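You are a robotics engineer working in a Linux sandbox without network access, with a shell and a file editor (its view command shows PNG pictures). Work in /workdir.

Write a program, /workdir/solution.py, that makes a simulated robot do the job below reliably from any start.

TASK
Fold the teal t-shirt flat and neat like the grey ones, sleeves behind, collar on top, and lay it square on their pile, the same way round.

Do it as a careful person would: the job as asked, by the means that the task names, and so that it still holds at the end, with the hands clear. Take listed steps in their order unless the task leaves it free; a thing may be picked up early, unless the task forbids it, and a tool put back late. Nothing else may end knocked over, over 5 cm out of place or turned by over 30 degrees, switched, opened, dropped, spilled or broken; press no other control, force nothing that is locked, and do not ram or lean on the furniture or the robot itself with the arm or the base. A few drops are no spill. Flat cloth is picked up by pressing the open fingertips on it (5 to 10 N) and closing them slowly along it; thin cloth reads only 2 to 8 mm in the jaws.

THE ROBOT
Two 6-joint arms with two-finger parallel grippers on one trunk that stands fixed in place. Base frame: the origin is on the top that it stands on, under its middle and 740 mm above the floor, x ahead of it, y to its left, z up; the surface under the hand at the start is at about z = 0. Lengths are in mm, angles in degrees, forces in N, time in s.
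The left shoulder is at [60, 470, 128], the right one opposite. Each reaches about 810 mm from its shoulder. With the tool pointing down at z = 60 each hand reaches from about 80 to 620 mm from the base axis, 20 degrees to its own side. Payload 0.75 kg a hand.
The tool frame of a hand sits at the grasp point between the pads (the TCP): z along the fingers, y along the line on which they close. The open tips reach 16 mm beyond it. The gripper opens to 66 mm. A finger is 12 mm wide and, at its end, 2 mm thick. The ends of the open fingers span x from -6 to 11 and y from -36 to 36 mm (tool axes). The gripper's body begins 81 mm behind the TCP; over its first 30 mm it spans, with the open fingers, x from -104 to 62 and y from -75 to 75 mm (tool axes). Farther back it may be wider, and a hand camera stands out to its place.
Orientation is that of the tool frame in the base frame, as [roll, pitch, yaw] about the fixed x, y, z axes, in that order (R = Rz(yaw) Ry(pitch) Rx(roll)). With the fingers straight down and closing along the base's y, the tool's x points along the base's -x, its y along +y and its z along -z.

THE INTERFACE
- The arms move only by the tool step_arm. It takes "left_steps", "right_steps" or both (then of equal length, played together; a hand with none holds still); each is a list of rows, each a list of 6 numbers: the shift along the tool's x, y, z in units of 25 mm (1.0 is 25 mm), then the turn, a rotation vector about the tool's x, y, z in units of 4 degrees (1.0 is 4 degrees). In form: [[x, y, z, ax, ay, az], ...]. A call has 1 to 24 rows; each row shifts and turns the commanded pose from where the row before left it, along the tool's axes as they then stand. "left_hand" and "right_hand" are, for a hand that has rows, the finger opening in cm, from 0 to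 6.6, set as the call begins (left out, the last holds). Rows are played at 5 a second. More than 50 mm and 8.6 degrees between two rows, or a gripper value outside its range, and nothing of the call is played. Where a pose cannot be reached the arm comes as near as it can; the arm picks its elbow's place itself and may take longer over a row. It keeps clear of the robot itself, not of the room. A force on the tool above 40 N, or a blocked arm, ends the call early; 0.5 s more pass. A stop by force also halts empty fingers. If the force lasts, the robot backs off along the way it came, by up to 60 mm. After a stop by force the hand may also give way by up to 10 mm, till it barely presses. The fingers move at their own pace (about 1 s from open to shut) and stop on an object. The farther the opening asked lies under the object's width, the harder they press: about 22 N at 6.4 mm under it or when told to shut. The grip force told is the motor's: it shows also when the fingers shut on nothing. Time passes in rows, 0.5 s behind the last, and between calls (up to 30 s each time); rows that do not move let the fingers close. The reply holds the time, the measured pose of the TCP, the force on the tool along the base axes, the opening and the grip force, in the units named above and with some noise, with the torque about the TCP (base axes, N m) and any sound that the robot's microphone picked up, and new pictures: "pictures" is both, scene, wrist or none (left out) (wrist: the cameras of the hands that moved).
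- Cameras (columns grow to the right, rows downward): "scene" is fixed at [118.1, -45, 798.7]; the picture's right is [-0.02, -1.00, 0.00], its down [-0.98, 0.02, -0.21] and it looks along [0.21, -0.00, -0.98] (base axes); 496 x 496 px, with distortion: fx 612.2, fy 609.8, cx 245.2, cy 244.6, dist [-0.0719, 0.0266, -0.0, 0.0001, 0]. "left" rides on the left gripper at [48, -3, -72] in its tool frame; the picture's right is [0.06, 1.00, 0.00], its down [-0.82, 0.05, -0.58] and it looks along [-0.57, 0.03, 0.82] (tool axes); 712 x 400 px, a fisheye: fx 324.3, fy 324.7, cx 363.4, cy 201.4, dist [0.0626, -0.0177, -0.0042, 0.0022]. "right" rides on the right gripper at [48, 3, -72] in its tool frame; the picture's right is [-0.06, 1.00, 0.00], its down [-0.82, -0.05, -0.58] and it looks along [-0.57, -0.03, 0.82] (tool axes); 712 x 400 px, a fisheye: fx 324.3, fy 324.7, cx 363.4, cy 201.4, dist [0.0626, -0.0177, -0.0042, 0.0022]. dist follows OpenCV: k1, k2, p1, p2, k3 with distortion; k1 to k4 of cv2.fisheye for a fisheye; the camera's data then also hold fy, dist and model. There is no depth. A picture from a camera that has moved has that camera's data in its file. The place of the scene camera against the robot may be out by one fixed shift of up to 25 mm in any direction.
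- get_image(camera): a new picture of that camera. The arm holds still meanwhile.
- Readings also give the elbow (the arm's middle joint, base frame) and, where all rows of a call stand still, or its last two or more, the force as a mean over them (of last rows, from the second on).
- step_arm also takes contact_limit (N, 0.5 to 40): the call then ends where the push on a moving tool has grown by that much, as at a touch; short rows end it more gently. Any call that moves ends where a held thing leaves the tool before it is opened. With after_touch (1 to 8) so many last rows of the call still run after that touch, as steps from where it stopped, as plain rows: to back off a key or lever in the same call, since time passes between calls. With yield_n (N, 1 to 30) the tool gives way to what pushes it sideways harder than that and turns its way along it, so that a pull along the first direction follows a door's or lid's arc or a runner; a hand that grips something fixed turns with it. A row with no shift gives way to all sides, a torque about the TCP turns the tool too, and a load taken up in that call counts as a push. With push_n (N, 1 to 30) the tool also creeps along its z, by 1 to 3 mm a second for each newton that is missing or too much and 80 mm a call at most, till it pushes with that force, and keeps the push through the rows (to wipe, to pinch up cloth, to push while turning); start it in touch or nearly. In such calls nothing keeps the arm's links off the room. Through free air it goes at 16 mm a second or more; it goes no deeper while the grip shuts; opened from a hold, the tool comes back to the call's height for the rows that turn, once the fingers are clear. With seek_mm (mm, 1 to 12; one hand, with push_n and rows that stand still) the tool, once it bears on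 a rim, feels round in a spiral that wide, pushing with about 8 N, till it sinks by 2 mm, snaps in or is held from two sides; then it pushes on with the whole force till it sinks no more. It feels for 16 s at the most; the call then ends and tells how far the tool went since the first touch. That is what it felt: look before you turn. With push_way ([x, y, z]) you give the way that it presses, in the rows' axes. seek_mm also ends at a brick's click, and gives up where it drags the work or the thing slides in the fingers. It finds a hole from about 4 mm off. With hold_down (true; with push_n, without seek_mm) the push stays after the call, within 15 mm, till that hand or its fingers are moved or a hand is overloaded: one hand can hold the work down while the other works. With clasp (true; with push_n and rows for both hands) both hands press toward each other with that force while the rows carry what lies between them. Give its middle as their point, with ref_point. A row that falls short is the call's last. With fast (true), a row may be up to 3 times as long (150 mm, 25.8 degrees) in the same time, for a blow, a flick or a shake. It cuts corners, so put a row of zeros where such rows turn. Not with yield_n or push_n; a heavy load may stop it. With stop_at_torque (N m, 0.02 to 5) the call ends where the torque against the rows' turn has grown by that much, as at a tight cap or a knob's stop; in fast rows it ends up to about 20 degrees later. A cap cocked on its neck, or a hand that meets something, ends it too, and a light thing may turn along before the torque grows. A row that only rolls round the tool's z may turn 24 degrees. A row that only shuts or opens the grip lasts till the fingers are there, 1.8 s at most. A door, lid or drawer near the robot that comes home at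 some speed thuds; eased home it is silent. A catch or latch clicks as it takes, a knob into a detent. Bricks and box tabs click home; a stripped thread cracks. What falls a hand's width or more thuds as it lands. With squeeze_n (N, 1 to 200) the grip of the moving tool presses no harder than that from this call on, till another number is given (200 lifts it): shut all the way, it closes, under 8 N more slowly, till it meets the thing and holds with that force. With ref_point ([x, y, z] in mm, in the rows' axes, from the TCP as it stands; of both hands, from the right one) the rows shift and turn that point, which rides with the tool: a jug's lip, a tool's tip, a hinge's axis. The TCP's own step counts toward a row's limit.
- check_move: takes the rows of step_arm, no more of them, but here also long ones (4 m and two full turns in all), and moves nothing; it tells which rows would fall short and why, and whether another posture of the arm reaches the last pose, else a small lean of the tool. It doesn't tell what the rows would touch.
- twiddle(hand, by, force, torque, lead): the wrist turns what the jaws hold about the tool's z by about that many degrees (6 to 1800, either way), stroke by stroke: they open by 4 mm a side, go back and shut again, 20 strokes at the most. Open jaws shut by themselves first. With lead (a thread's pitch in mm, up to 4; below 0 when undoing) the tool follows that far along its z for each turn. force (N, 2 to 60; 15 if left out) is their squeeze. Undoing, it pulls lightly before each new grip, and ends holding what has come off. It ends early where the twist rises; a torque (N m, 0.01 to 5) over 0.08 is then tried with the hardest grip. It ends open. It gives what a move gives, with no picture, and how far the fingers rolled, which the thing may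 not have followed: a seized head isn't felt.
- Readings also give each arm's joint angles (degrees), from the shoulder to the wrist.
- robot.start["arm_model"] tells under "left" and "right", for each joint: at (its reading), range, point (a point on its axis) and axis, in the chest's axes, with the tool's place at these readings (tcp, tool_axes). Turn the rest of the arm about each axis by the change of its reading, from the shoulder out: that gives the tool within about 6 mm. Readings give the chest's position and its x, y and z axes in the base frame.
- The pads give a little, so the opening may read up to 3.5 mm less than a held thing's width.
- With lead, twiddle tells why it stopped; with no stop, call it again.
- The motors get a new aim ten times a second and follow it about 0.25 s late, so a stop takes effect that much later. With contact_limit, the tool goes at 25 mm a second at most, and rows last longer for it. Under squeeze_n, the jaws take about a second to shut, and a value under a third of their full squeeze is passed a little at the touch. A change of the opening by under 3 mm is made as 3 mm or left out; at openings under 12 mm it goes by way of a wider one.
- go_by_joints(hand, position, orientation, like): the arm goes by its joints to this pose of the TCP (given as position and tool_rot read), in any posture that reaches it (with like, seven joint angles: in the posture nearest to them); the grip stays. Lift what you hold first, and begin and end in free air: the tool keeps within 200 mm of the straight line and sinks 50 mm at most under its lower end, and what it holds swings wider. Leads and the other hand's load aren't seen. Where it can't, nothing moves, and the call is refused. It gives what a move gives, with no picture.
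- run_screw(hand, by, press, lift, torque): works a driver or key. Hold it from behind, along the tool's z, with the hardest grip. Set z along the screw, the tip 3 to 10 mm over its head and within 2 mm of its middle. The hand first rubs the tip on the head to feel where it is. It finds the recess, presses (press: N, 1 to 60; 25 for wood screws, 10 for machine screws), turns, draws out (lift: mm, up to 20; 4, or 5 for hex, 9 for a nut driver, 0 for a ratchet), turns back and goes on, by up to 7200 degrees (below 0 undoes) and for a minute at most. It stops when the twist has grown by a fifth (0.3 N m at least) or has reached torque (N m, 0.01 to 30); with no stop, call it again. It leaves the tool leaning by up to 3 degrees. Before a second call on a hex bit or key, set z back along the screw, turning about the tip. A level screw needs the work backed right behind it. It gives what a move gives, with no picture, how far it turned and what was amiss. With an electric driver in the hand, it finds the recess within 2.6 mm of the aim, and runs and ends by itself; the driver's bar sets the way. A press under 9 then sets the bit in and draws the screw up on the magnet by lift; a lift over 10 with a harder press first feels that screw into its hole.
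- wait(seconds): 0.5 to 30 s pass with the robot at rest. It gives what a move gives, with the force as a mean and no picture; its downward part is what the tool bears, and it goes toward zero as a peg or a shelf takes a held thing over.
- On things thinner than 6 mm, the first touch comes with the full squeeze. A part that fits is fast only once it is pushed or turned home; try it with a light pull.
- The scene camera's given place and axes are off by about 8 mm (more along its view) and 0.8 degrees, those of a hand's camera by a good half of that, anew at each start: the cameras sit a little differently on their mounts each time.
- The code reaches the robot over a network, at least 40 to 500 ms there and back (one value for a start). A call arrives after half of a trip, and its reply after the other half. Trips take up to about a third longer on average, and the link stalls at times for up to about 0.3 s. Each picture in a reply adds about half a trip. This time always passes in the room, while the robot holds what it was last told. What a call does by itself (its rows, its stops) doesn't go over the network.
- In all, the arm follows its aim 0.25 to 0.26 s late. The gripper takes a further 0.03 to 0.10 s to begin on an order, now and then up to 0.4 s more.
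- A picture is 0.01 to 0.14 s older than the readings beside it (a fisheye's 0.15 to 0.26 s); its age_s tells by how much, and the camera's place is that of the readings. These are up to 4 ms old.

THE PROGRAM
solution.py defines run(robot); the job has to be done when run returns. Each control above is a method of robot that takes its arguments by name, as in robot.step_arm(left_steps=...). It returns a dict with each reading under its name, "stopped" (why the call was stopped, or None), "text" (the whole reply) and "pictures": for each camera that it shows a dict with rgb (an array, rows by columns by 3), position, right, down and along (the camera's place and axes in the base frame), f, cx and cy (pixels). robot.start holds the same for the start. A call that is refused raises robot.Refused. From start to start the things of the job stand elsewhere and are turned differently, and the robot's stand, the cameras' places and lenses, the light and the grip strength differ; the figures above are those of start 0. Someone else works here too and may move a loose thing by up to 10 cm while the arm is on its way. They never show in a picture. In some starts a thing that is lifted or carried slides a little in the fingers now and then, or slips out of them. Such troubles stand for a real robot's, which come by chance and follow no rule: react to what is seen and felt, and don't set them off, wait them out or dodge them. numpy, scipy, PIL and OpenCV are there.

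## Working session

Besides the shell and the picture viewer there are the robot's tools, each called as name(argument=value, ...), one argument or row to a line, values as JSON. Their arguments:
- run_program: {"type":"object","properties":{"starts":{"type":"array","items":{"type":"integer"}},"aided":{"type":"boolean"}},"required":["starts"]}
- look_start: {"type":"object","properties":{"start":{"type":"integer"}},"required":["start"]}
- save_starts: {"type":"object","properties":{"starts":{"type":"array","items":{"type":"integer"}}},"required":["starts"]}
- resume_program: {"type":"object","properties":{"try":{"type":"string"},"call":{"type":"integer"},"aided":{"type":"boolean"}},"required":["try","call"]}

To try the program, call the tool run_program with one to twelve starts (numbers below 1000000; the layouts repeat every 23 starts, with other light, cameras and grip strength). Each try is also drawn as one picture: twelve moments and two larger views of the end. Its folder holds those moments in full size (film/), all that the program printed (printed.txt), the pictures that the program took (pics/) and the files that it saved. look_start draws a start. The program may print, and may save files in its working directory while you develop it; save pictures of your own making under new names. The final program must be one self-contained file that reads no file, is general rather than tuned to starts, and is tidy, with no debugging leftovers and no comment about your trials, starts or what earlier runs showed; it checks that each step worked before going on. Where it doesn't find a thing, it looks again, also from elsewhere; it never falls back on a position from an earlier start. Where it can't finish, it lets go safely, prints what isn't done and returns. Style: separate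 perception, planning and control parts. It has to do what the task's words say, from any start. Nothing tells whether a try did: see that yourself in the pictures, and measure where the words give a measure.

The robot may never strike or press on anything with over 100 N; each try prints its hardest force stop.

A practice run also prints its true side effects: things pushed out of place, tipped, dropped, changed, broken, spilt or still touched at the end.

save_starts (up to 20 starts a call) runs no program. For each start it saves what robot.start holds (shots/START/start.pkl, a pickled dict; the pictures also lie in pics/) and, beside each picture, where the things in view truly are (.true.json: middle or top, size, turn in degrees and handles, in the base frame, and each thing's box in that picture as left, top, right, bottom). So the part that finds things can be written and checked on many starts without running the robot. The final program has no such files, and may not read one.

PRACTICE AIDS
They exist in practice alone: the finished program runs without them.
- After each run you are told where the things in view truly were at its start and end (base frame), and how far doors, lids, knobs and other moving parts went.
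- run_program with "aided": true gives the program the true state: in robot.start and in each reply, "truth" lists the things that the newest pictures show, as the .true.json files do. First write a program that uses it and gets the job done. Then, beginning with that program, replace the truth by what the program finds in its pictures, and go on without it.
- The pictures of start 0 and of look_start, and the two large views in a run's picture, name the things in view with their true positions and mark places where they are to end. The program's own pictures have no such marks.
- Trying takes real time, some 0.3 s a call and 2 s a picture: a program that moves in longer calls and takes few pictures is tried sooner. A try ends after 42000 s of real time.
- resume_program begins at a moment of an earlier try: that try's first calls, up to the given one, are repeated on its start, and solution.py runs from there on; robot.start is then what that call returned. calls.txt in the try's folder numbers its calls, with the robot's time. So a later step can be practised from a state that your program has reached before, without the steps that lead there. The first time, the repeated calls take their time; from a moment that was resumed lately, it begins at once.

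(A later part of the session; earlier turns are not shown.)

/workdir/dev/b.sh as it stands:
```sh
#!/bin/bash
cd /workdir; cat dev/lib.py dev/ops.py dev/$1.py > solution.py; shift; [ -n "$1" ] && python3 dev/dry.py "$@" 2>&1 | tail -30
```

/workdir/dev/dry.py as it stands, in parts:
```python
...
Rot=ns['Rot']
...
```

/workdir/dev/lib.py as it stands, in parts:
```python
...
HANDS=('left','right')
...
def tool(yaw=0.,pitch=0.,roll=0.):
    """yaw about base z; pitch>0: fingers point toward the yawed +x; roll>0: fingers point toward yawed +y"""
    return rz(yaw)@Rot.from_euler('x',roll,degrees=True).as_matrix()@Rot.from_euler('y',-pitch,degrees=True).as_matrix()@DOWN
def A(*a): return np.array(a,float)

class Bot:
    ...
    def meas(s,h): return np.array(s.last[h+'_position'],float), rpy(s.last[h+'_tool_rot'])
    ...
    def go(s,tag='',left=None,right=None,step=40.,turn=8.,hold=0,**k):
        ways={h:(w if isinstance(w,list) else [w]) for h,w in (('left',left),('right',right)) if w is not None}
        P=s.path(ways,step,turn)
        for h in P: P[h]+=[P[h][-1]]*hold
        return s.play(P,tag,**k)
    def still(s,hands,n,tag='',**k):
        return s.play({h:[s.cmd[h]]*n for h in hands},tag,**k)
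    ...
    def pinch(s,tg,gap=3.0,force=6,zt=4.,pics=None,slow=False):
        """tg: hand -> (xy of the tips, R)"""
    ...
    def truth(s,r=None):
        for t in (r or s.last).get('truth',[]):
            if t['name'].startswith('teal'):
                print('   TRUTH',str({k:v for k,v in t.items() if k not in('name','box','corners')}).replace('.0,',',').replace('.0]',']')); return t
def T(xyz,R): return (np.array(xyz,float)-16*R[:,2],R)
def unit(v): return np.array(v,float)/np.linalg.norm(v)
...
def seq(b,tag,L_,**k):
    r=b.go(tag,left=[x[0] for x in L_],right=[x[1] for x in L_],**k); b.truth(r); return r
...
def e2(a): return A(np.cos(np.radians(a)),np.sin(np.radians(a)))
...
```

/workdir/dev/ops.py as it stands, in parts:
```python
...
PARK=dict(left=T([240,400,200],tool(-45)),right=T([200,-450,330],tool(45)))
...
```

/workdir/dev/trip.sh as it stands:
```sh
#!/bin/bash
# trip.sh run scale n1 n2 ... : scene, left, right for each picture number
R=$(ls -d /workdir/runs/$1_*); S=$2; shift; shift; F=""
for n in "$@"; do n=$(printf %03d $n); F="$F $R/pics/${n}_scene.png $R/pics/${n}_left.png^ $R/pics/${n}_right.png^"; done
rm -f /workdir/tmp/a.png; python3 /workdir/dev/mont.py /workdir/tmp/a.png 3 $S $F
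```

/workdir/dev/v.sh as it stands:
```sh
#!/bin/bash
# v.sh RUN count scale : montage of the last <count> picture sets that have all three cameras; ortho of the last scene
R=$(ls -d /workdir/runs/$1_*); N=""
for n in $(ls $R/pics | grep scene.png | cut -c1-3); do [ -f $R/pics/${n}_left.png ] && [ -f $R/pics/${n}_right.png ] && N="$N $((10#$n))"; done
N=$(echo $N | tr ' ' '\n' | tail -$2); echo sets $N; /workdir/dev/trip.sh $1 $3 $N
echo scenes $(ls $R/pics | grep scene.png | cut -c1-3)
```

resume_program(
  try="010_start13",
  call=28,
  aided=true,
)

```text
start 13: the program ran to its end; ended at 84 s after 4 calls; force stops 0; side effects: none; picture: runs/022_start13/film.png
truly, at the start (base frame, mm): teal t-shirt middle [319.0, -33.0, 2.0], its own corners (two of the hem, then the upper outer ends) [[577.0, -217.0, 2.0], [580.0, 147.0, 3.0], [194.0, 242.0, 3.0], [190.0, -306.0, 3.0]], the middle of its top edge [95.0, -31.0, 2.0], 100% lying open; folded grey t-shirt middle [430.0, 408.0, 31.0], turned 91.0 degrees; folded grey t-shirt middle [422.0, 403.0, 10.0], turned 89.0 degrees
truly, at the end (base frame, mm): teal t-shirt middle [222.0, 82.0, 17.0], its own corners (two of the hem, then the upper outer ends) [[312.0, 14.0, 4.0], [100.0, -10.0, 10.0], [212.0, 2.0, 2.0], [236.0, 32.0, 20.0]], the middle of its top edge [234.0, -40.0, 2.0], 30% lying open; folded grey t-shirt middle [430.0, 408.0, 31.0], turned 91.0 degrees; folded grey t-shirt middle [422.0, 403.0, 10.0], turned 89.0 degrees
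[1] lift t=75.5 rt=35 stop=None
    l tip=[161.  48. 144.] e=[-5. -2. -6.] F=[ 0. -6.  0.] gap=4.2 gf=26.6
    r tip=[314.  51. 151.] e=[-3.  1.  1.] F=[-4. -3. -0.] gap=3.1 gf=26.6
   TRUTH {'centre': [221, 38, 57], 'top_z': 166, 'own_corners': [[313, 8, 2], [113, -21, 8], [215, -5, 1], [237, 24, 14]], 'lies_open': 0.21, 'neck': [234, -60, 2]}
[2] lay t=77.7 rt=56 stop=None
    l tip=[163. 169.  29.] e=[-3.  3.  1.] F=[ 0. -5. -2.] gap=4.2 gf=27.5
    r tip=[314. 163.  24.] e=[-2. -2. -4.] F=[ 0. -1.  1.] gap=3.1 gf=26.9
   TRUTH {'centre': [222, 83, 18], 'top_z': 47, 'own_corners': [[312, 15, 4], [100, -10, 10], [212, 2, 5], [236, 33, 20]], 'lies_open': 0.29, 'neck': [232, -39, 2]}
[3] open t=79.8 rt=76 stop=None
    l tip=[163. 169.  29.] e=[-3.  3.  1.] F=[ 0. -0.  0.] gap=25.2 gf=0.0
    r tip=[314. 163.  25.] e=[-2. -1. -3.] F=[-4. -5.  0.] gap=24.9 gf=0.1
[4] up t=83.8 rt=88 stop=None
    l tip=[396. 402. 226.] e=[-4.  2.  6.] F=[-2.  1. -2.] gap=25.2 gf=0.0
    r tip=[ 296. -246.  260.] e=[-4.  4. -0.] F=[2. 3. 2.] gap=24.9 gf=0.1
   TRUTH {'centre': [222, 82, 17], 'top_z': 46, 'own_corners': [[312, 14, 4], [100, -10, 10], [212, 2, 2], [236, 32, 20]], 'lies_open': 0.3, 'neck': [234, -40, 2]}
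```

```bash
cd /workdir && dev/v.sh 022 3 0.75
```

```text
sets 40 41 43
scenes 040 041 043
```

View /workdir/tmp/a.png

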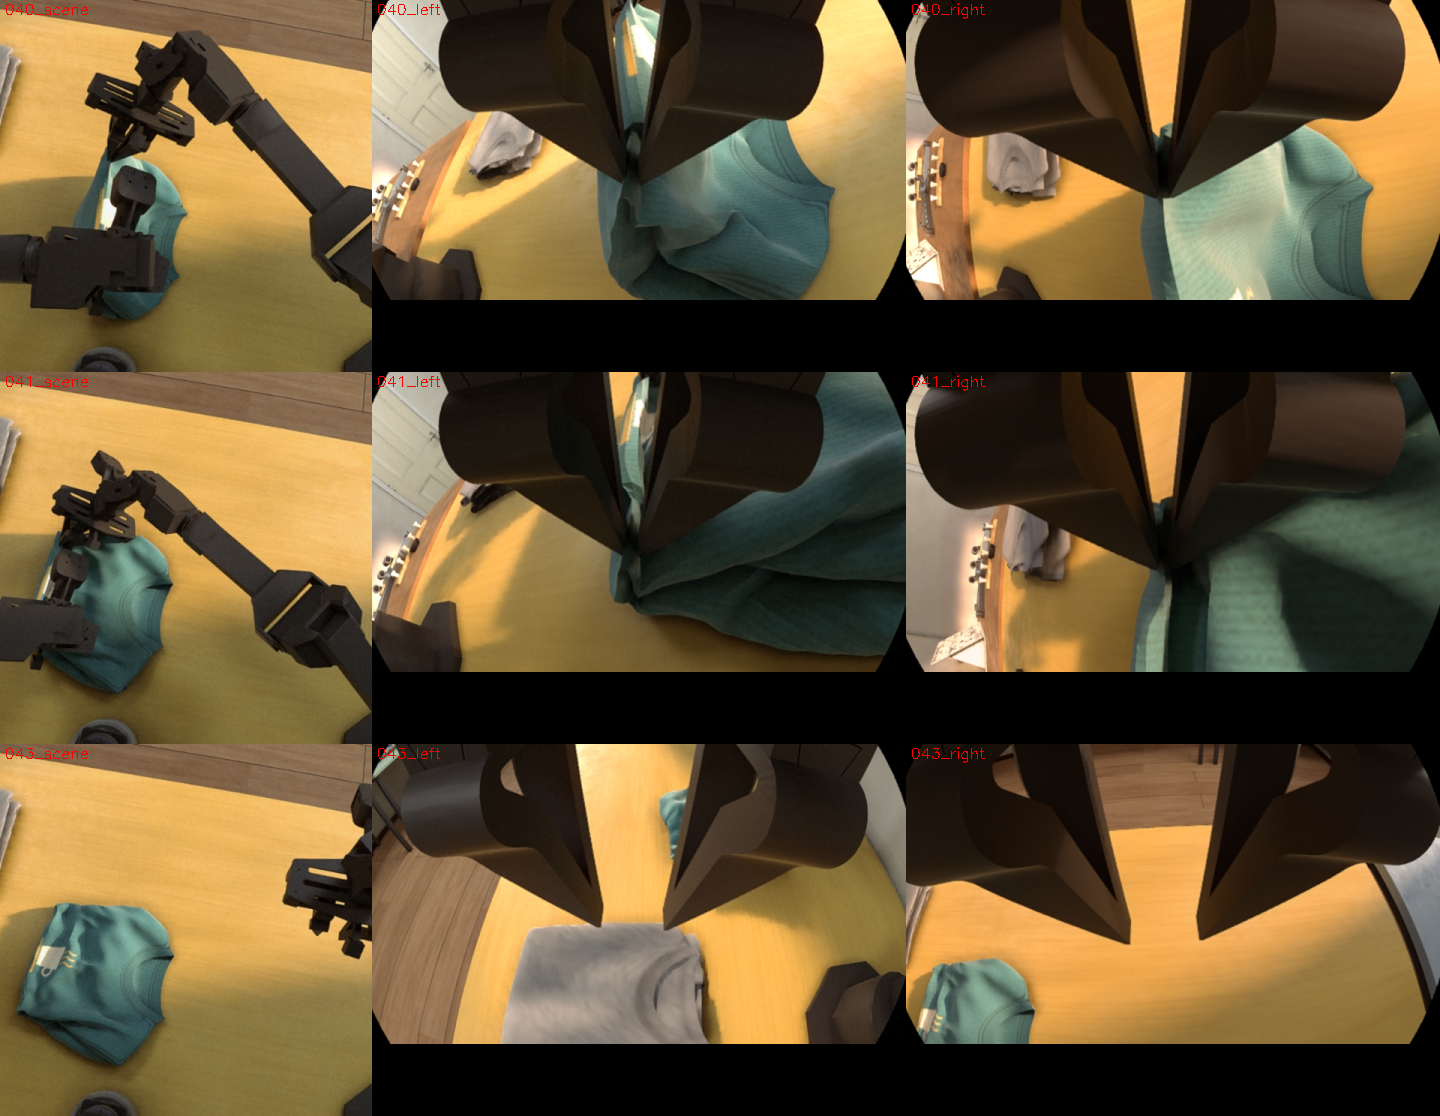

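```bash
cd /workdir && cat >> dev/ops.py <<'E'
def az(v): return np.degrees(np.arctan2(v[1],v[0]))
def flipway(edge,n,fwd,org,m,z1,lean=30,follow=.7,bite=24,over=0,arc=.8,N=12,z0=4):
    """edge pinch (inward normal n, tool forward fwd) carried over the line through org; m points to the flap"""
    g=edge+n*bite; r=(g-org)@m; out=[]; m3=A(*m,0); Z=A(0,0,1); a3=np.cross(m3,Z)
    for ph in np.linspace(0,np.pi,N+1)[1:]:
        k=ph/np.pi; F=Rot.from_rotvec(a3*ph).as_matrix(); e=F@A(*fwd,0)
        R=tool(az(e),follow*np.degrees(np.arcsin(e[2])))
        n1=Rot.from_rotvec(a3*np.pi).as_matrix()@A(*n,0); f1=Rot.from_rotvec(a3*np.pi).as_matrix()@A(*fwd,0)
        side=np.sign(np.cross(f1,n1)[2]); R=R@Rot.from_euler('x',-side*lean*k,degrees=True).as_matrix()
        p=g+m*(r*(np.cos(ph)-1)-over*k)-n*(bite-7)*(1-k)**2
        out.append(T([*p,z0+(z1-z0)*k+arc*r*np.sin(ph)],R))
    return out,n1[:2]
E
cat > dev/e16.py <<'E'
def run(robot):
    b=Bot(robot)
    hc,tip,neck=A(229,110),A(127,-272),A(389,-375)
    ang=89.; a=e2(ang); m=e2(ang+90)
    cd=unit(0.875*a-0.48*m); sd=unit(0.48*a+0.875*m)
    EL,ER=hc-20*a,tip-22*sd
    b.go('pre',right=T([170,-300,150],tool(az(sd))))
    b.pinch({'left':(EL-7*m,tool(az(-a))),'right':(ER+7*cd,tool(az(sd)))},gap=3.4,pics='both')
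    org=neck+106*m
    wl,nl=flipway(EL,-m,-a,org,m,16,over=-8)
    wr,nr=flipway(ER,cd,sd,org,m,22,over=-8)
    b.truth(b.go('fold',left=wl[:6],right=wr[:6],step=25,pictures='both'))
    b.truth(b.go('fold',left=wl[6:],right=wr[6:],step=25,pictures='both'))
    b.still(HANDS,2,'open',left_hand=2.0,right_hand=2.0)
    out=lambda w,n,d,h:(w[-1][0]+A(*(-n*d),h),w[-1][1])
    b.truth(b.go('up',left=[out(wl,nl,25,8),out(wl,nl,40,50),PARK['left']],right=[out(wr,nr,25,8),out(wr,nr,40,50),PARK['right']],pictures='both'))
E
dev/b.sh e16 018 12
```

```text
cmd from /workdir/runs/018_start13/cmds.pkl
DRY n=14  r [ 13 -39 102   0  80 -93]..[ 57 -29 129   0 114 -40] tilt 0 clear 247
DRY n=9  l [ 30 -29  97   0  65 -26]..[ 65  17 123   0  86 -16] tilt 0 clear 151 r [ 58 -28 131   0  57 -92]..[ 65 -19 141   0  77 -85] tilt 0 clear 151
DRY n=3  l [ 65  18  99   0  59 -26]..[ 65  21 100   0  63 -26] tilt 0 clear 113 r [ 65 -17 143   0  48 -85]..[ 65 -13 145   0  54 -85] tilt 0 clear 113
DRY n=1  l [ 65  22 101   0  58 -26]..[ 65  22 101   0  58 -26] tilt 0 clear 106 r [ 65 -12 146   0  46 -85]..[ 65 -12 146   0  46 -85] tilt 0 clear 106
DRY n=4  l [ 65  22 101   0  58 -26]..[ 65  22 101   0  58 -26] tilt 0 clear 106 r [ 65 -12 146   0  46 -85]..[ 65 -12 146   0  46 -85] tilt 0 clear 106
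DRY n=3  l [ 65  22 101   0  58 -26]..[ 65  22 101   0  58 -26] tilt 0 clear 106 r [ 65 -12 146   0  46 -85]..[ 65 -12 146   0  46 -85] tilt 0 clear 106
DRY n=14  l [ 54  21  83   1  59 -41]..[ 64  28 100  12  78 -27] tilt 15 clear 110 r [  12  -13  124    6   51 -118]..[ 60  -3 143  47  82 -94] tilt 45 clear 114
DRY n=14  l [ 46  29  66  13  79 -48]..[ 53  43  82  21  93 -41] tilt 30 clear 70 r [ 12 -11 104  32  50 -98]..[ 16  21 133  51  69 -29] tilt 30 clear 76
DRY n=2  l [ 46  43  66  21  93 -48]..[ 46  43  66  21  93 -48] tilt 30 clear 70 r [ 15  21 104  32  66 -29]..[ 15  21 104  32  66 -29] tilt 30 clear 76
DRY n=13  l [ 21 -32  47   0  85 -48]..[ 44  48 120  21 107 -24] tilt 0 clear 78 r [  8 -36  97   0  69 -37]..[ 12  21 107  31 117 -27] tilt 2 clear 84
```

resume_program(
  try="018_start13",
  call=12,
  aided=true,
)

```text
start 13: the program ran to its end; ended at 55 s after 10 calls; force stops 0; side effects: none; picture: runs/023_start13/film.png
truly, at the start (base frame, mm): teal t-shirt middle [319.0, -33.0, 2.0], its own corners (two of the hem, then the upper outer ends) [[577.0, -217.0, 2.0], [580.0, 147.0, 3.0], [194.0, 242.0, 3.0], [190.0, -306.0, 3.0]], the middle of its top edge [95.0, -31.0, 2.0], 100% lying open; folded grey t-shirt middle [430.0, 408.0, 31.0], turned 91.0 degrees; folded grey t-shirt middle [422.0, 403.0, 10.0], turned 89.0 degrees
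truly, at the end (base frame, mm): teal t-shirt middle [376.0, -149.0, 7.0], its own corners (two of the hem, then the upper outer ends) [[323.0, 108.0, 12.0], [397.0, 86.0, 11.0], [308.0, -279.0, 8.0], [419.0, -260.0, 24.0]], the middle of its top edge [380.0, -368.0, 2.0], 53% lying open; folded grey t-shirt middle [430.0, 408.0, 31.0], turned 91.0 degrees; folded grey t-shirt middle [422.0, 403.0, 10.0], turned 89.0 degrees
[1] pre t=35.5 rt=2 stop=None
    l tip=[242. 405. 200.] e=[-0.  1. -0.] F=[ 2. -1.  1.] gap=26.3 gf=0.1
    r tip=[ 175. -301.  156.] e=[ 4. -1.  6.] F=[1. 0. 1.] gap=26.0 gf=0.1
[2] over t=37.9 rt=3 stop=None
    l tip=[238. 101.  51.] e=[ 2. 10. -3.] F=[-1.  2.  0.] gap=34.2 gf=0.1
    r tip=[ 156. -277.   60.] e=[6. 0. 6.] F=[ 1. -0.  1.] gap=34.2 gf=0.0
[3] low t=39.1 rt=4 stop=None
    l tip=[240.  92.  18.] e=[5. 2. 2.] F=[-0. -0.  2.] gap=34.2 gf=0.0
    r tip=[ 156. -276.   20.] e=[6. 1. 4.] F=[-0.  1.  3.] gap=34.2 gf=0.1
[4] settle t=39.9 rt=5 stop=None
    l tip=[235.  91.   9.] e=[-1.  1. -0.] F=[ 0. -0.  2.] gap=34.2 gf=0.1
    r tip=[ 152. -278.    9.] e=[ 2. -1.  0.] F=[1. 1. 2.] gap=34.2 gf=0.0
[5] press t=41.2 rt=13 stop=None
    l tip=[236.  89.   2.] e=[ 0. -1. -7.] F=[-2.  1. 13.] gap=33.9 gf=0.1
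    r tip=[ 151. -276.    3.] e=[ 1.  0. -6.] F=[0. 0. 7.] gap=33.9 gf=0.0
[6] close t=42.9 rt=26 stop=None
    l tip=[241.  89.   2.] e=[ 6. -1. -7.] F=[ 4. -1. 13.] gap=2.5 gf=27.3
    r tip=[ 151. -276.    3.] e=[ 1.  1. -6.] F=[-1.  2.  6.] gap=2.2 gf=27.0
[7] fold t=46.2 rt=51 stop=None
    l tip=[274.  91.  39.] e=[-9.  2. -2.] F=[-2.  4.  1.] gap=2.5 gf=27.2
    r tip=[ 275. -272.  118.] e=[-4. -4.  4.] F=[4. 2. 1.] gap=2.2 gf=27.1
   TRUTH {'centre': [360, -149, 15], 'top_z': 146, 'own_corners': [[271, 110, 39], [398, 86, 11], [308, -279, 10], [272, -261, 136]], 'lies_open': 0.58, 'neck': [380, -368, 2]}
[8] fold t=49.7 rt=75 stop=None
    l tip=[312.  89.  16.] e=[-10.   1.  -0.] F=[-3.  3.  0.] gap=2.2 gf=27.2
    r tip=[ 398. -271.   28.] e=[-6. -5.  6.] F=[-4.  0.  0.] gap=2.2 gf=27.0
   TRUTH {'centre': [376, -149, 7], 'top_z': 40, 'own_corners': [[309, 108, 19], [397, 86, 11], [308, -279, 8], [415, -260, 38]], 'lies_open': 0.53, 'neck': [380, -368, 2]}
[9] open t=51.8 rt=91 stop=None
    l tip=[312.  90.  15.] e=[-9.  1. -1.] F=[-1.  0. -0.] gap=20.2 gf=0.0
    r tip=[ 397. -272.   28.] e=[-7. -5.  6.] F=[-4. -1.  0.] gap=20.2 gf=0.1
[10] up t=54.9 rt=100 stop=None
    l tip=[232. 396. 197.] e=[-8. -4. -3.] F=[ 2. -2.  1.] gap=20.2 gf=0.1
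    r tip=[ 194. -452.  331.] e=[-6. -2.  1.] F=[ 0.  1. -2.] gap=20.2 gf=0.1
   TRUTH {'centre': [376, -149, 7], 'top_z': 36, 'own_corners': [[323, 108, 12], [397, 86, 11], [308, -279, 8], [419, -260, 24]], 'lies_open': 0.53, 'neck': [380, -368, 2]}
```

```bash
cd /workdir && dev/v.sh 023 4 0.75
```

```text
sets 23 25 26 28
scenes 017 023 025 026 028
```

View /workdir/tmp/a.png

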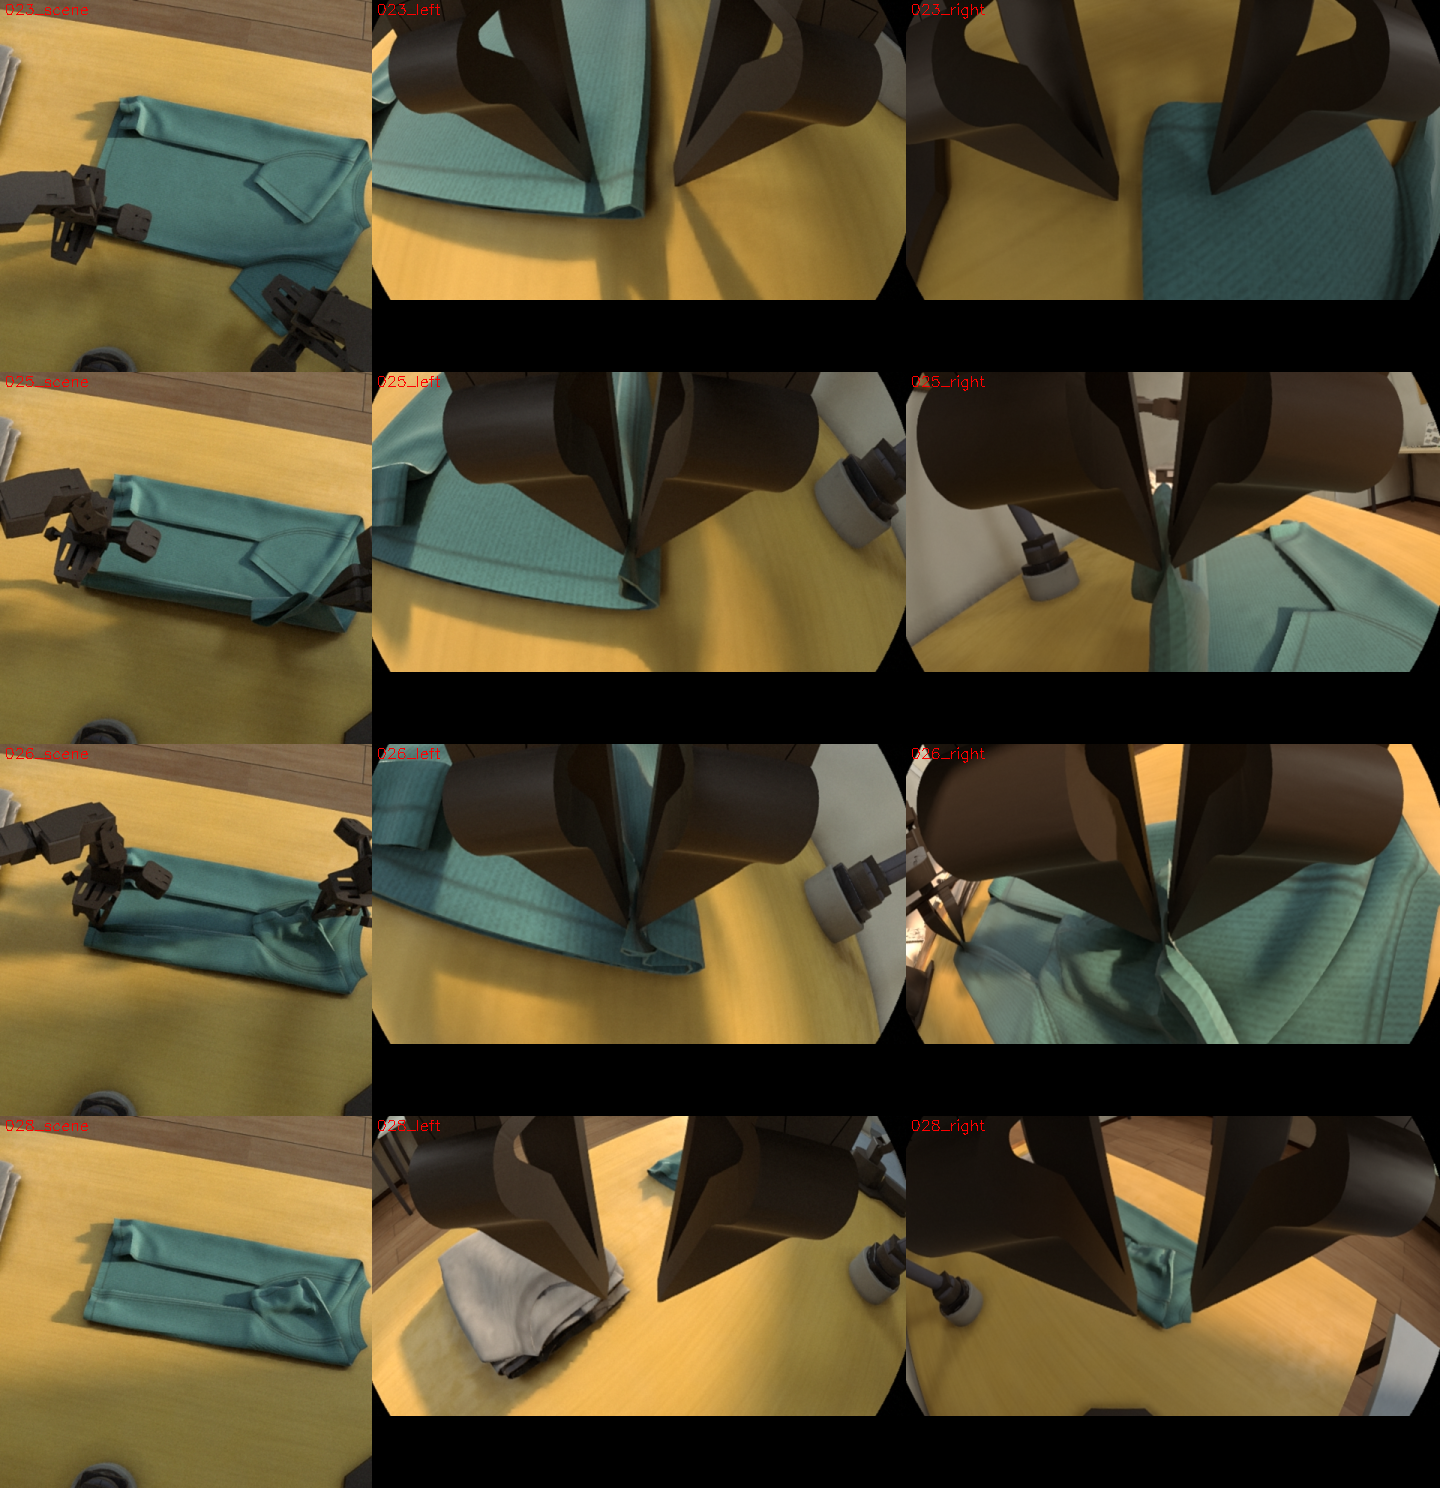

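```bash
cd /workdir && python3 dev/ortho.py 220 520 -420 140 8 0.45 023:026_scene 023:028_scene
```

```text
(no output)
```

View /workdir/tmp/o.png

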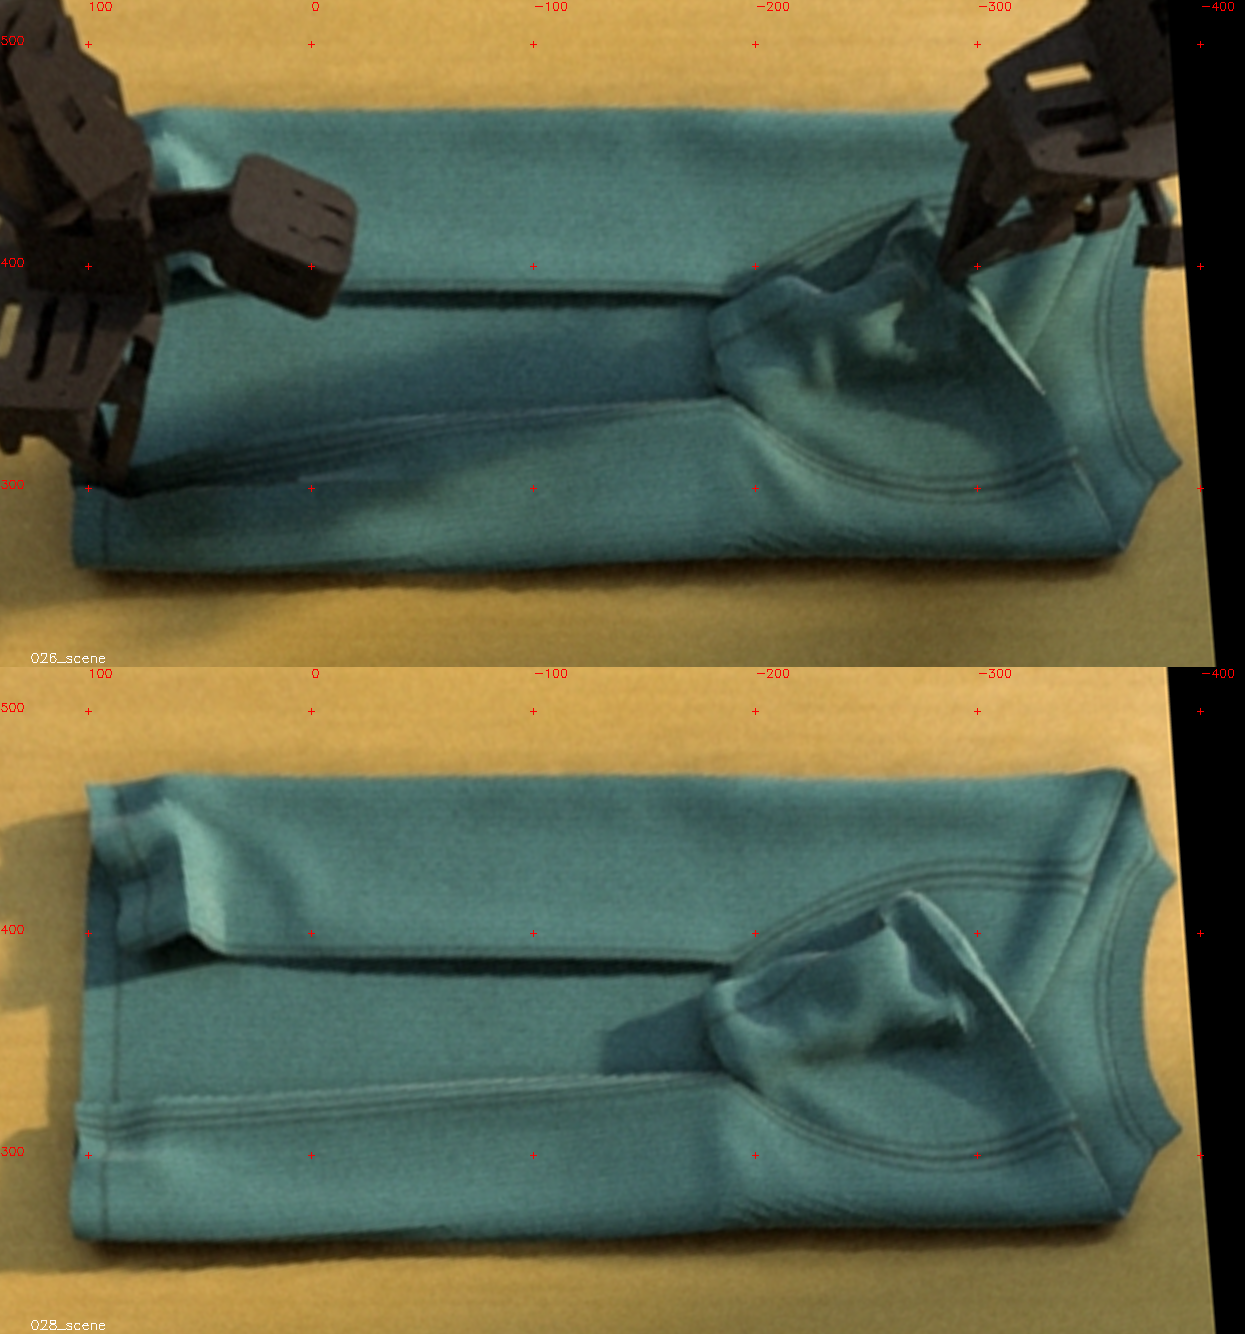

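```bash
cd /workdir && cat > dev/e17.py <<'E'
def run(robot):
    b=Bot(robot)
    xn,xf=297,461
    def P(y,z,pl,pr,ll=0,lr=0,dy=0): return T([xf,y-dy,z],tool(0,pl,ll)),T([xn,y,z],tool(0,pr,lr))
    l,r=P(101,130,0,35)
    b.go('pre',left=l,right=[T([230,-100,230],tool(0,20)),r])
    b.pinch({'left':(A(xf,93),l[1]),'right':(A(xn,101),r[1])},gap=3.4,pics='both')
    seq(b,'lift',[P(115,50,0,35,0,0,6),P(180,190,0,30,0,15,4),P(195,240,0,30,0,20,4)],step=30,pictures='both')
    seq(b,'back',[P(150,225,5,30,0,20,4),P(60,140,15,30,0,20,4)],step=25,pictures='both')
    seq(b,'back',[P(5,60,25,35,0,20,4),P(-12,36,25,35,0,20,4)],step=20,pictures='both')
    b.still(HANDS,2,'open',left_hand=2.0,right_hand=2.0)
    seq(b,'up',[P(-37,44,25,35,0,20),P(-45,100,25,35,0,20),(PARK['left'],T([250,-330,260],tool(20)))],pictures='both')
E
dev/b.sh e17 023 0
```

```text
cmd from /workdir/runs/023_start13/cmds.pkl
DRY n=10  l [ 26 -25  40   0  81 -14]..[ 43  43 118   0  97  43] tilt 0 clear 227 r [ 22 -37  84 -19  87 -19]..[ 75   4 103  -1 112  76] tilt 20 clear 300
DRY n=7  l [43 43 42  0 84 43]..[43 44 52  0 95 43] tilt 0 clear 151 r [ 76  10  38 -35  77  78]..[ 79  56  82 -22  83  84] tilt 35 clear 97
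DRY n=3  l [43 45 53  0 78 43]..[43 46 56  0 82 43] tilt 0 clear 113 r [ 79  56  39 -35  76  84]..[ 79  58  41 -35  79  86] tilt 35 clear 60
DRY n=1  l [43 46 57  0 77 43]..[43 46 57  0 77 43] tilt 0 clear 106 r [ 79  58  41 -35  76  86]..[ 79  58  41 -35  76  86] tilt 35 clear 53
DRY n=4  l [43 46 57  0 77 43]..[43 46 57  0 77 43] tilt 0 clear 106 r [ 79  58  41 -35  76  86]..[ 79  58  41 -35  76  86] tilt 35 clear 53
DRY n=3  l [43 46 57  0 77 43]..[43 46 57  0 77 43] tilt 0 clear 106 r [ 79  58  41 -35  76  86]..[ 79  58  41 -35  76  86] tilt 35 clear 53
DRY n=10  l [35 30 36  0 79 35]..[ 43  44  57   0 112  43] tilt 0 clear 130 r [ 79  43  36 -37  53  85]..[ 80  58  38 -35  78 100] tilt 59 clear 74
DRY n=9  l [ 36  33  34 -11  88  36]..[ 50  41  42  -1 111  50] tilt 15 clear 225 r [ 75  26  36 -35  57  83]..[ 79  43  73 -26  76  97] tilt 36 clear 170
DRY n=7  l [ 52  42  40 -22  73  52]..[ 57  54  46 -13  84  61] tilt 25 clear 105 r [ 75  22  79 -52  38  95]..[ 75  25 103 -32  53 119] tilt 40 clear 57
DRY n=2  l [ 57  54  40 -22  73  61]..[ 57  54  40 -22  73  61] tilt 25 clear 105 r [ 75  22 103 -52  38 119]..[ 75  22 103 -52  38 119] tilt 40 clear 57
DRY n=17  l [ 21 -32  36 -24  69 -24]..[ 59  55 120   0  92  64] tilt 0 clear 104 r [ 37 -23 103 -53  36  17]..[ 74  18 113   0 100 119] tilt 0 clear 65
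```

resume_program(
  try="023_start13",
  call=22,
  aided=true,
)

```text
start 13: the program ran to its end; ended at 78 s after 11 calls; force stops 0; side effects: none; picture: runs/024_start13/film.png
truly, at the start (base frame, mm): teal t-shirt middle [319.0, -33.0, 2.0], its own corners (two of the hem, then the upper outer ends) [[577.0, -217.0, 2.0], [580.0, 147.0, 3.0], [194.0, 242.0, 3.0], [190.0, -306.0, 3.0]], the middle of its top edge [95.0, -31.0, 2.0], 100% lying open; folded grey t-shirt middle [430.0, 408.0, 31.0], turned 91.0 degrees; folded grey t-shirt middle [422.0, 403.0, 10.0], turned 89.0 degrees
truly, at the end (base frame, mm): teal t-shirt middle [357.0, 9.0, 12.0], its own corners (two of the hem, then the upper outer ends) [[302.0, -50.0, 14.0], [412.0, -24.0, 21.0], [286.0, -54.0, 7.0], [399.0, -39.0, 23.0]], the middle of its top edge [347.0, -148.0, 2.0], 32% lying open; folded grey t-shirt middle [430.0, 408.0, 31.0], turned 91.0 degrees; folded grey t-shirt middle [422.0, 403.0, 10.0], turned 89.0 degrees
59.6 rt=2 stop=None
    l tip=[464. 102.  56.] e=[3. 9. 2.] F=[ 1. -1.  1.] gap=34.2 gf=0.1
    r tip=[304.  96.  53.] e=[ 7. -5. -1.] F=[-2. -8. -0.] gap=34.2 gf=0.1
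[3] low t=60.7 rt=5 stop=None
    l tip=[464. 101.  20.] e=[3. 8. 4.] F=[ 1. -0.  1.] gap=34.2 gf=0.1
    r tip=[305.  99.  20.] e=[ 8. -2.  4.] F=[-1.  1.  2.] gap=34.2 gf=0.0
[4] settle t=61.5 rt=10 stop=None
    l tip=[459.  95.   6.] e=[-2.  2. -3.] F=[-3.  5.  1.] gap=34.2 gf=0.0
    r tip=[304. 100.  16.] e=[ 7. -1.  7.] F=[1. 2. 9.] gap=34.4 gf=0.7
[5] press t=62.9 rt=21 stop=None
    l tip=[462.  92.   5.] e=[ 1. -1. -4.] F=[-1.  0.  8.] gap=34.2 gf=0.1
    r tip=[304. 100.  16.] e=[ 7. -1.  7.] F=[1. 1. 8.] gap=34.4 gf=0.6
[6] close t=64.7 rt=38 stop=None
    l tip=[459.  89.   4.] e=[-2. -4. -5.] F=[-3.  2.  6.] gap=2.2 gf=27.3
    r tip=[305. 100.  16.] e=[ 7. -1.  7.] F=[-1. -2.  9.] gap=3.9 gf=27.0
[7] lift t=67.5 rt=60 stop=None
    l tip=[459. 190. 229.] e=[ -1.  -1. -11.] F=[-2.  1. -2.] gap=2.2 gf=26.7
    r tip=[286. 200. 212.] e=[-11.   6. -27.] F=[1. 9. 1.] gap=3.4 gf=26.9
   TRUTH {'centre': [358, 48, 57], 'top_z': 246, 'own_corners': [[290, 178, 205], [415, 191, 221], [284, -54, 7], [398, -39, 24]], 'lies_open': 0.4, 'neck': [348, -149, 2]}
[8] back t=70.0 rt=80 stop=None
    l tip=[461.  58. 142.] e=[-0.  2.  2.] F=[ 0. -1.  2.] gap=2.2 gf=26.5
    r tip=[281.  60. 124.] e=[-16.   1. -16.] F=[2. 7. 0.] gap=3.4 gf=26.5
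   TRUTH {'centre': [357, 21, 26], 'top_z': 151, 'own_corners': [[285, 38, 127], [408, 50, 131], [284, -52, 8], [398, -38, 24]], 'lies_open': 0.33, 'neck': [347, -148, 2]}
[9] back t=72.0 rt=98 stop=None
    l tip=[462. -12.  32.] e=[ 1.  4. -4.] F=[-4.  6. -0.] gap=2.2 gf=26.2
    r tip=[284. -11.  26.] e=[-13.   2. -10.] F=[ 2.  6. -0.] gap=3.6 gf=26.8
   TRUTH {'centre': [357, 9, 12], 'top_z': 46, 'own_corners': [[289, -37, 27], [413, -21, 23], [286, -53, 7], [399, -39, 23]], 'lies_open': 0.32, 'neck': [347, -148, 2]}
[10] open t=73.9 rt=113 stop=None
    l tip=[462. -12.  32.] e=[ 1.  4. -4.] F=[ 2. -4.  1.] gap=20.2 gf=0.1
    r tip=[285. -12.  25.] e=[-12.   0. -11.] F=[ 1.  3. -2.] gap=19.6 gf=0.0
[11] up t=77.8 rt=126 stop=None
    l tip=[239. 400. 200.] e=[-1. -0.  0.] F=[ 2. -0.  1.] gap=20.2 gf=0.0
    r tip=[ 231. -327.  255.] e=[-19.   4.  -5.] F=[-1.  1. -2.] gap=19.6 gf=0.0
   TRUTH {'centre': [357, 9, 12], 'top_z': 46, 'own_corners': [[302, -50, 14], [412, -24, 21], [286, -54, 7], [399, -39, 23]], 'lies_open': 0.32, 'neck': [347, -148, 2]}
```

```bash
cd /workdir && dev/v.sh 024 5 0.7
```

```text
sets 39 41 42 43 45
scenes 033 039 041 042 043 045
```

View /workdir/tmp/a.png

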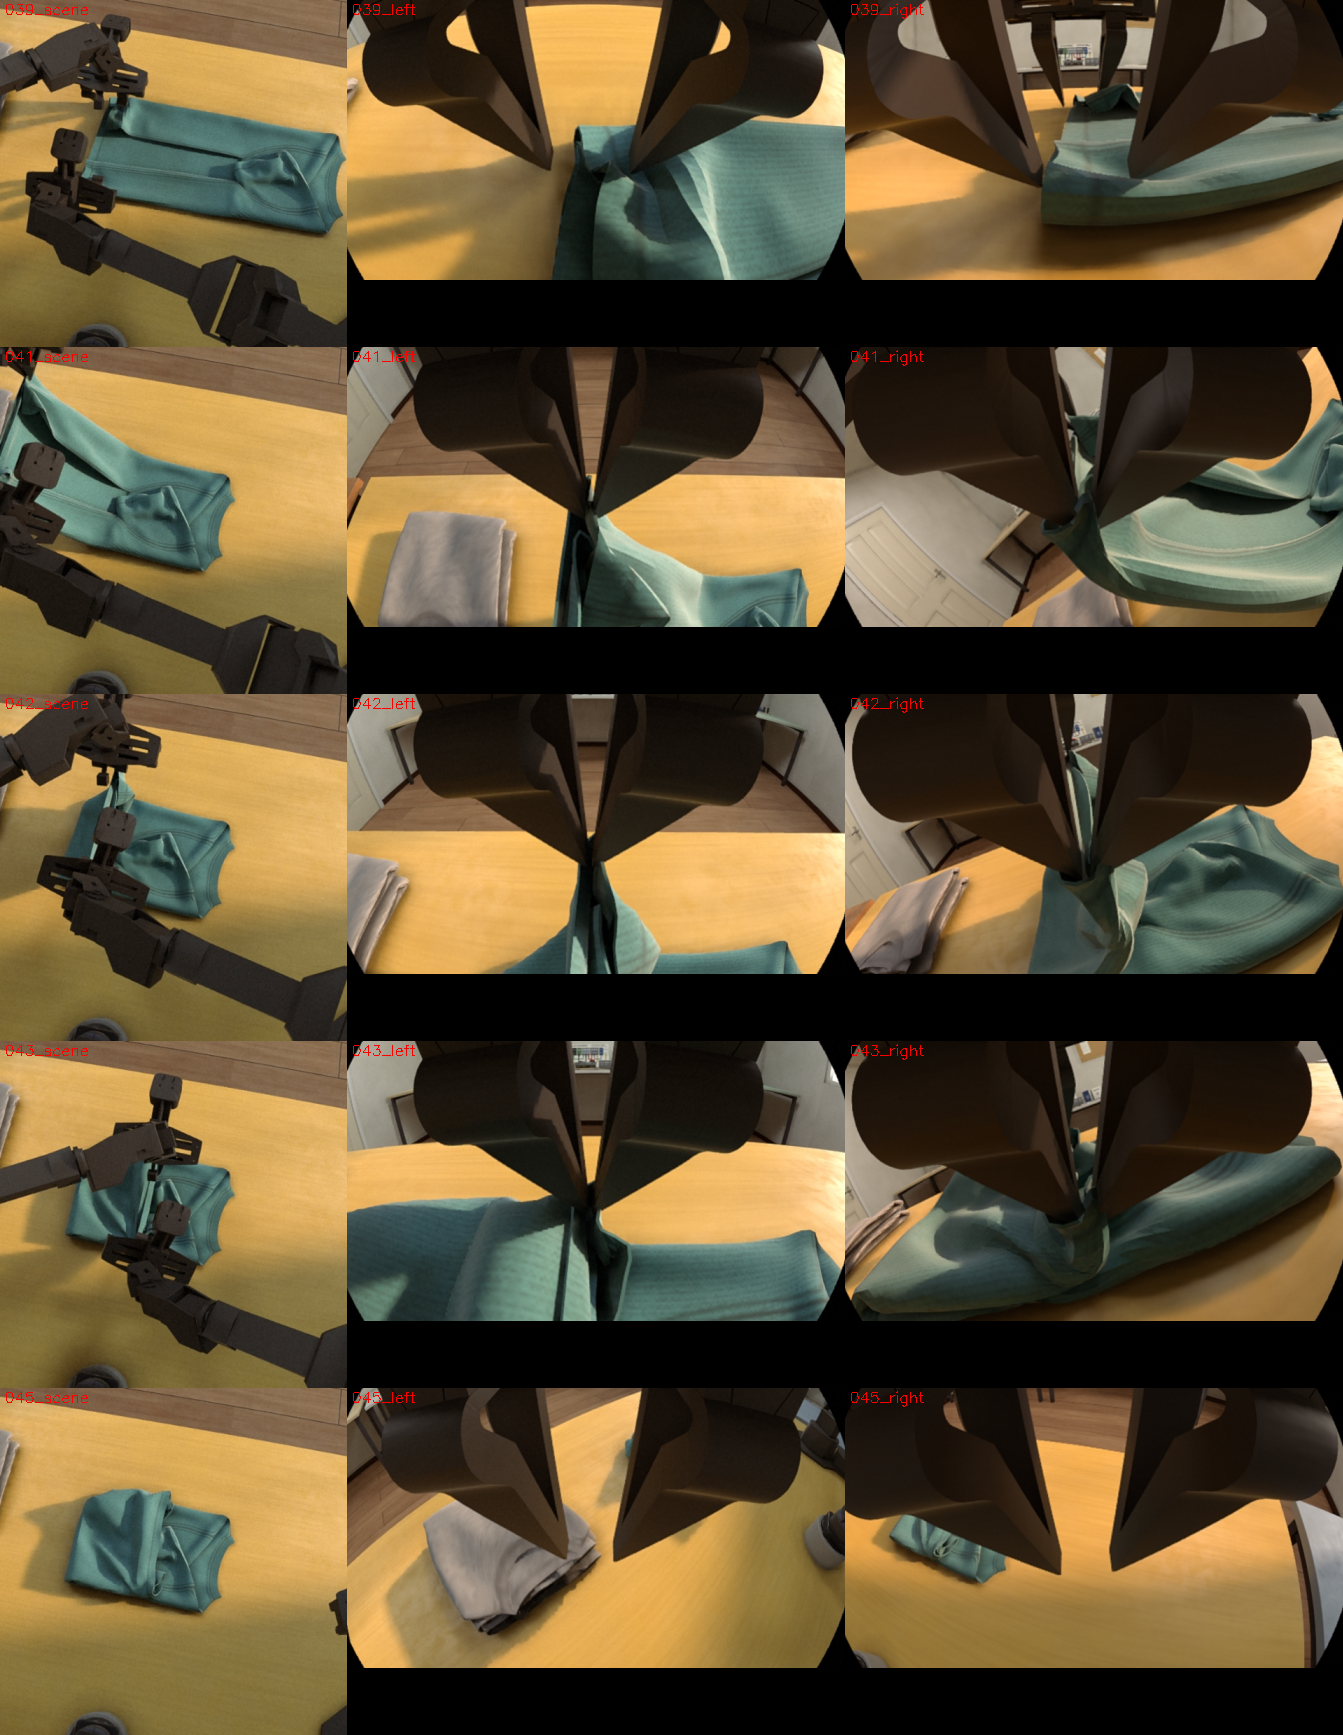

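```bash
cd /workdir && tail -12 runs/024*/calls.txt | tr '\n' ';'; cat >> dev/ops.py <<'E'
def track(b,hands=HANDS):
    for h in hands: b.cmd[h]=(b.meas(h)[0],b.cmd[h][1])
def tseq(b,tag,L_,**k):
    track(b); return seq(b,tag,L_,**k)
E
cat > dev/e18.py <<'E'
def run(robot):
    b=Bot(robot)
    b.cmd={'left':(b.meas('left')[0],tool(0,0)),'right':(b.meas('right')[0],tool(0,35))}
    def P(x,y,z,pl,pr,ll=0,lr=0): return T([x+79,y,z],tool(0,pl,ll)),T([x-79,y,z+8],tool(0,pr,lr))
    tseq(b,'lift',[P(381,115,70,0,35)],step=25)
    r=tseq(b,'lift',[P(381,175,200,0,30,0,15),P(381,185,305,0,30,0,20)],step=30,pictures='both')
    t=b.truth(r); x,y=t['neck'][:2]; x+=8; y+=28
    tseq(b,'back',[P(381,140,270,5,30,0,20),P(x,y+70,140,15,30,0,20)],step=25,pictures='both')
    tseq(b,'back',[P(x,y+15,60,25,35,0,20),P(x,y,34,25,35,0,20)],step=20,pictures='both')
    b.still(HANDS,2,'open',left_hand=2.0,right_hand=2.0)
    seq(b,'up',[P(x,y-25,42,25,35,0,20),P(x,y-33,100,25,35,0,20),(PARK['left'],T([250,-330,260],tool(20)))],pictures='both')
E
dev/b.sh e18 024 6
```

```text
22 54.9 s step_arm;23 57.6 s step_arm;24 59.6 s step_arm;25 60.7 s step_arm;26 61.5 s step_arm;27 62.9 s step_arm;28 64.7 s step_arm;29 67.5 s step_arm;30 70.0 s step_arm;31 72.0 s step_arm;32 73.9 s step_arm;33 77.8 s step_arm;cmd from /workdir/runs/024_start13/cmds.pkl
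DRY n=3  l [42 40 58  0 78 42]..[43 45 58  0 82 43] tilt 0 clear 116 r [ 78  54  38 -37  76  84]..[ 79  58  38 -35  78  86] tilt 38 clear 73
DRY n=9  l [35 25 38  0 85 35]..[ 41  37  58   0 109  41] tilt 12 clear 187 r [ 78  38  38 -40  49  87]..[ 79  52  38 -35  74 102] tilt 66 clear 123
Traceback (most recent call last):
  File "/workdir/dev/dry.py", line 33, in <module>
    ns['run'](Fake())
    ~~~~~~~~~^^^^^^^^
  File "<string>", line 239, in run
TypeError: 'NoneType' object is not subscriptable
```

resume_program(
  try="024_start13",
  call=28,
  aided=true,
)

```text
start 13: the program ran to its end; ended at 85 s after 6 calls; force stops 0; side effects: none; picture: runs/025_start13/film.png
truly, at the start (base frame, mm): teal t-shirt middle [319.0, -33.0, 2.0], its own corners (two of the hem, then the upper outer ends) [[577.0, -217.0, 2.0], [580.0, 147.0, 3.0], [194.0, 242.0, 3.0], [190.0, -306.0, 3.0]], the middle of its top edge [95.0, -31.0, 2.0], 100% lying open; folded grey t-shirt middle [430.0, 408.0, 31.0], turned 91.0 degrees; folded grey t-shirt middle [422.0, 403.0, 10.0], turned 89.0 degrees
truly, at the end (base frame, mm): teal t-shirt middle [345.0, 68.0, 14.0], its own corners (two of the hem, then the upper outer ends) [[285.0, -64.0, 2.0], [392.0, -39.0, 32.0], [277.0, 51.0, 5.0], [390.0, 60.0, 15.0]], the middle of its top edge [341.0, -43.0, 2.0], 26% lying open; folded grey t-shirt middle [430.0, 408.0, 31.0], turned 91.0 degrees; folded grey t-shirt middle [422.0, 403.0, 10.0], turned 89.0 degrees
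[1] lift t=65.9 rt=10 stop=None
    l tip=[457. 117.  48.] e=[ -2.   2. -22.] F=[ 4. -5. -1.] gap=2.2 gf=26.6
    r tip=[295. 112.  46.] e=[ -7.  -2. -32.] F=[ 0.  6. -1.] gap=3.6 gf=26.6
   TRUTH {'centre': [365, -119, 10], 'top_z': 67, 'own_corners': [[302, 93, 54], [408, 115, 50], [296, -249, 8], [409, -228, 24]], 'lies_open': 0.52, 'neck': [367, -339, 2]}
[2] lift t=68.7 rt=31 stop=None
    l tip=[464. 179. 307.] e=[ 5. -7.  2.] F=[ 6. -4.  3.] gap=2.2 gf=27.2
    r tip=[297. 192. 318.] e=[-5.  8.  6.] F=[0. 2. 0.] gap=3.4 gf=27.5
   TRUTH {'centre': [352, 115, 98], 'top_z': 319, 'own_corners': [[301, 171, 312], [408, 186, 303], [275, 46, 6], [388, 58, 17]], 'lies_open': 0.28, 'neck': [344, -45, 2]}
   TRUTH {'centre': [352, 115, 98], 'top_z': 319, 'own_corners': [[301, 171, 312], [408, 186, 303], [275, 46, 6], [388, 58, 17]], 'lies_open': 0.28, 'neck': [344, -45, 2]}
[3] back t=71.8 rt=55 stop=None
    l tip=[429.  58. 153.] e=[-2.  5. 13.] F=[ 1. -0.  1.] gap=2.2 gf=27.0
    r tip=[276.  49. 151.] e=[ 3. -4.  3.] F=[2. 6. 1.] gap=3.4 gf=26.8
   TRUTH {'centre': [345, 81, 31], 'top_z': 163, 'own_corners': [[281, 27, 156], [381, 64, 134], [277, 51, 7], [389, 59, 18]], 'lies_open': 0.25, 'neck': [342, -43, 2]}
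[4] back t=74.1 rt=74 stop=None
    l tip=[432. -10.  29.] e=[ 1.  7. -5.] F=[-3.  6.  1.] gap=2.2 gf=27.0
    r tip=[273. -15.  51.] e=[-1.  2.  9.] F=[ 0.  4. -0.] gap=3.4 gf=27.1
   TRUTH {'centre': [345, 70, 14], 'top_z': 58, 'own_corners': [[276, -41, 50], [384, -19, 34], [277, 51, 5], [390, 60, 15]], 'lies_open': 0.25, 'neck': [341, -43, 2]}
[5] open t=80.8 rt=122 stop=None
    l tip=[432. -10.  29.] e=[ 1.  6. -5.] F=[ 2. -2. -0.] gap=20.2 gf=0.1
    r tip=[273. -16.  50.] e=[-1.  2.  8.] F=[0. 4. 0.] gap=20.4 gf=0.1
[6] up t=85.0 rt=138 stop=None
    l tip=[241. 401. 200.] e=[ 1.  1. -0.] F=[ 1. -1.  1.] gap=20.2 gf=0.0
    r tip=[ 244. -328.  269.] e=[-6.  3.  9.] F=[ 0. -1. -2.] gap=20.4 gf=0.0
   TRUTH {'centre': [345, 68, 14], 'top_z': 52, 'own_corners': [[285, -64, 2], [392, -39, 32], [277, 51, 5], [390, 60, 15]], 'lies_open': 0.26, 'neck': [341, -43, 2]}
```

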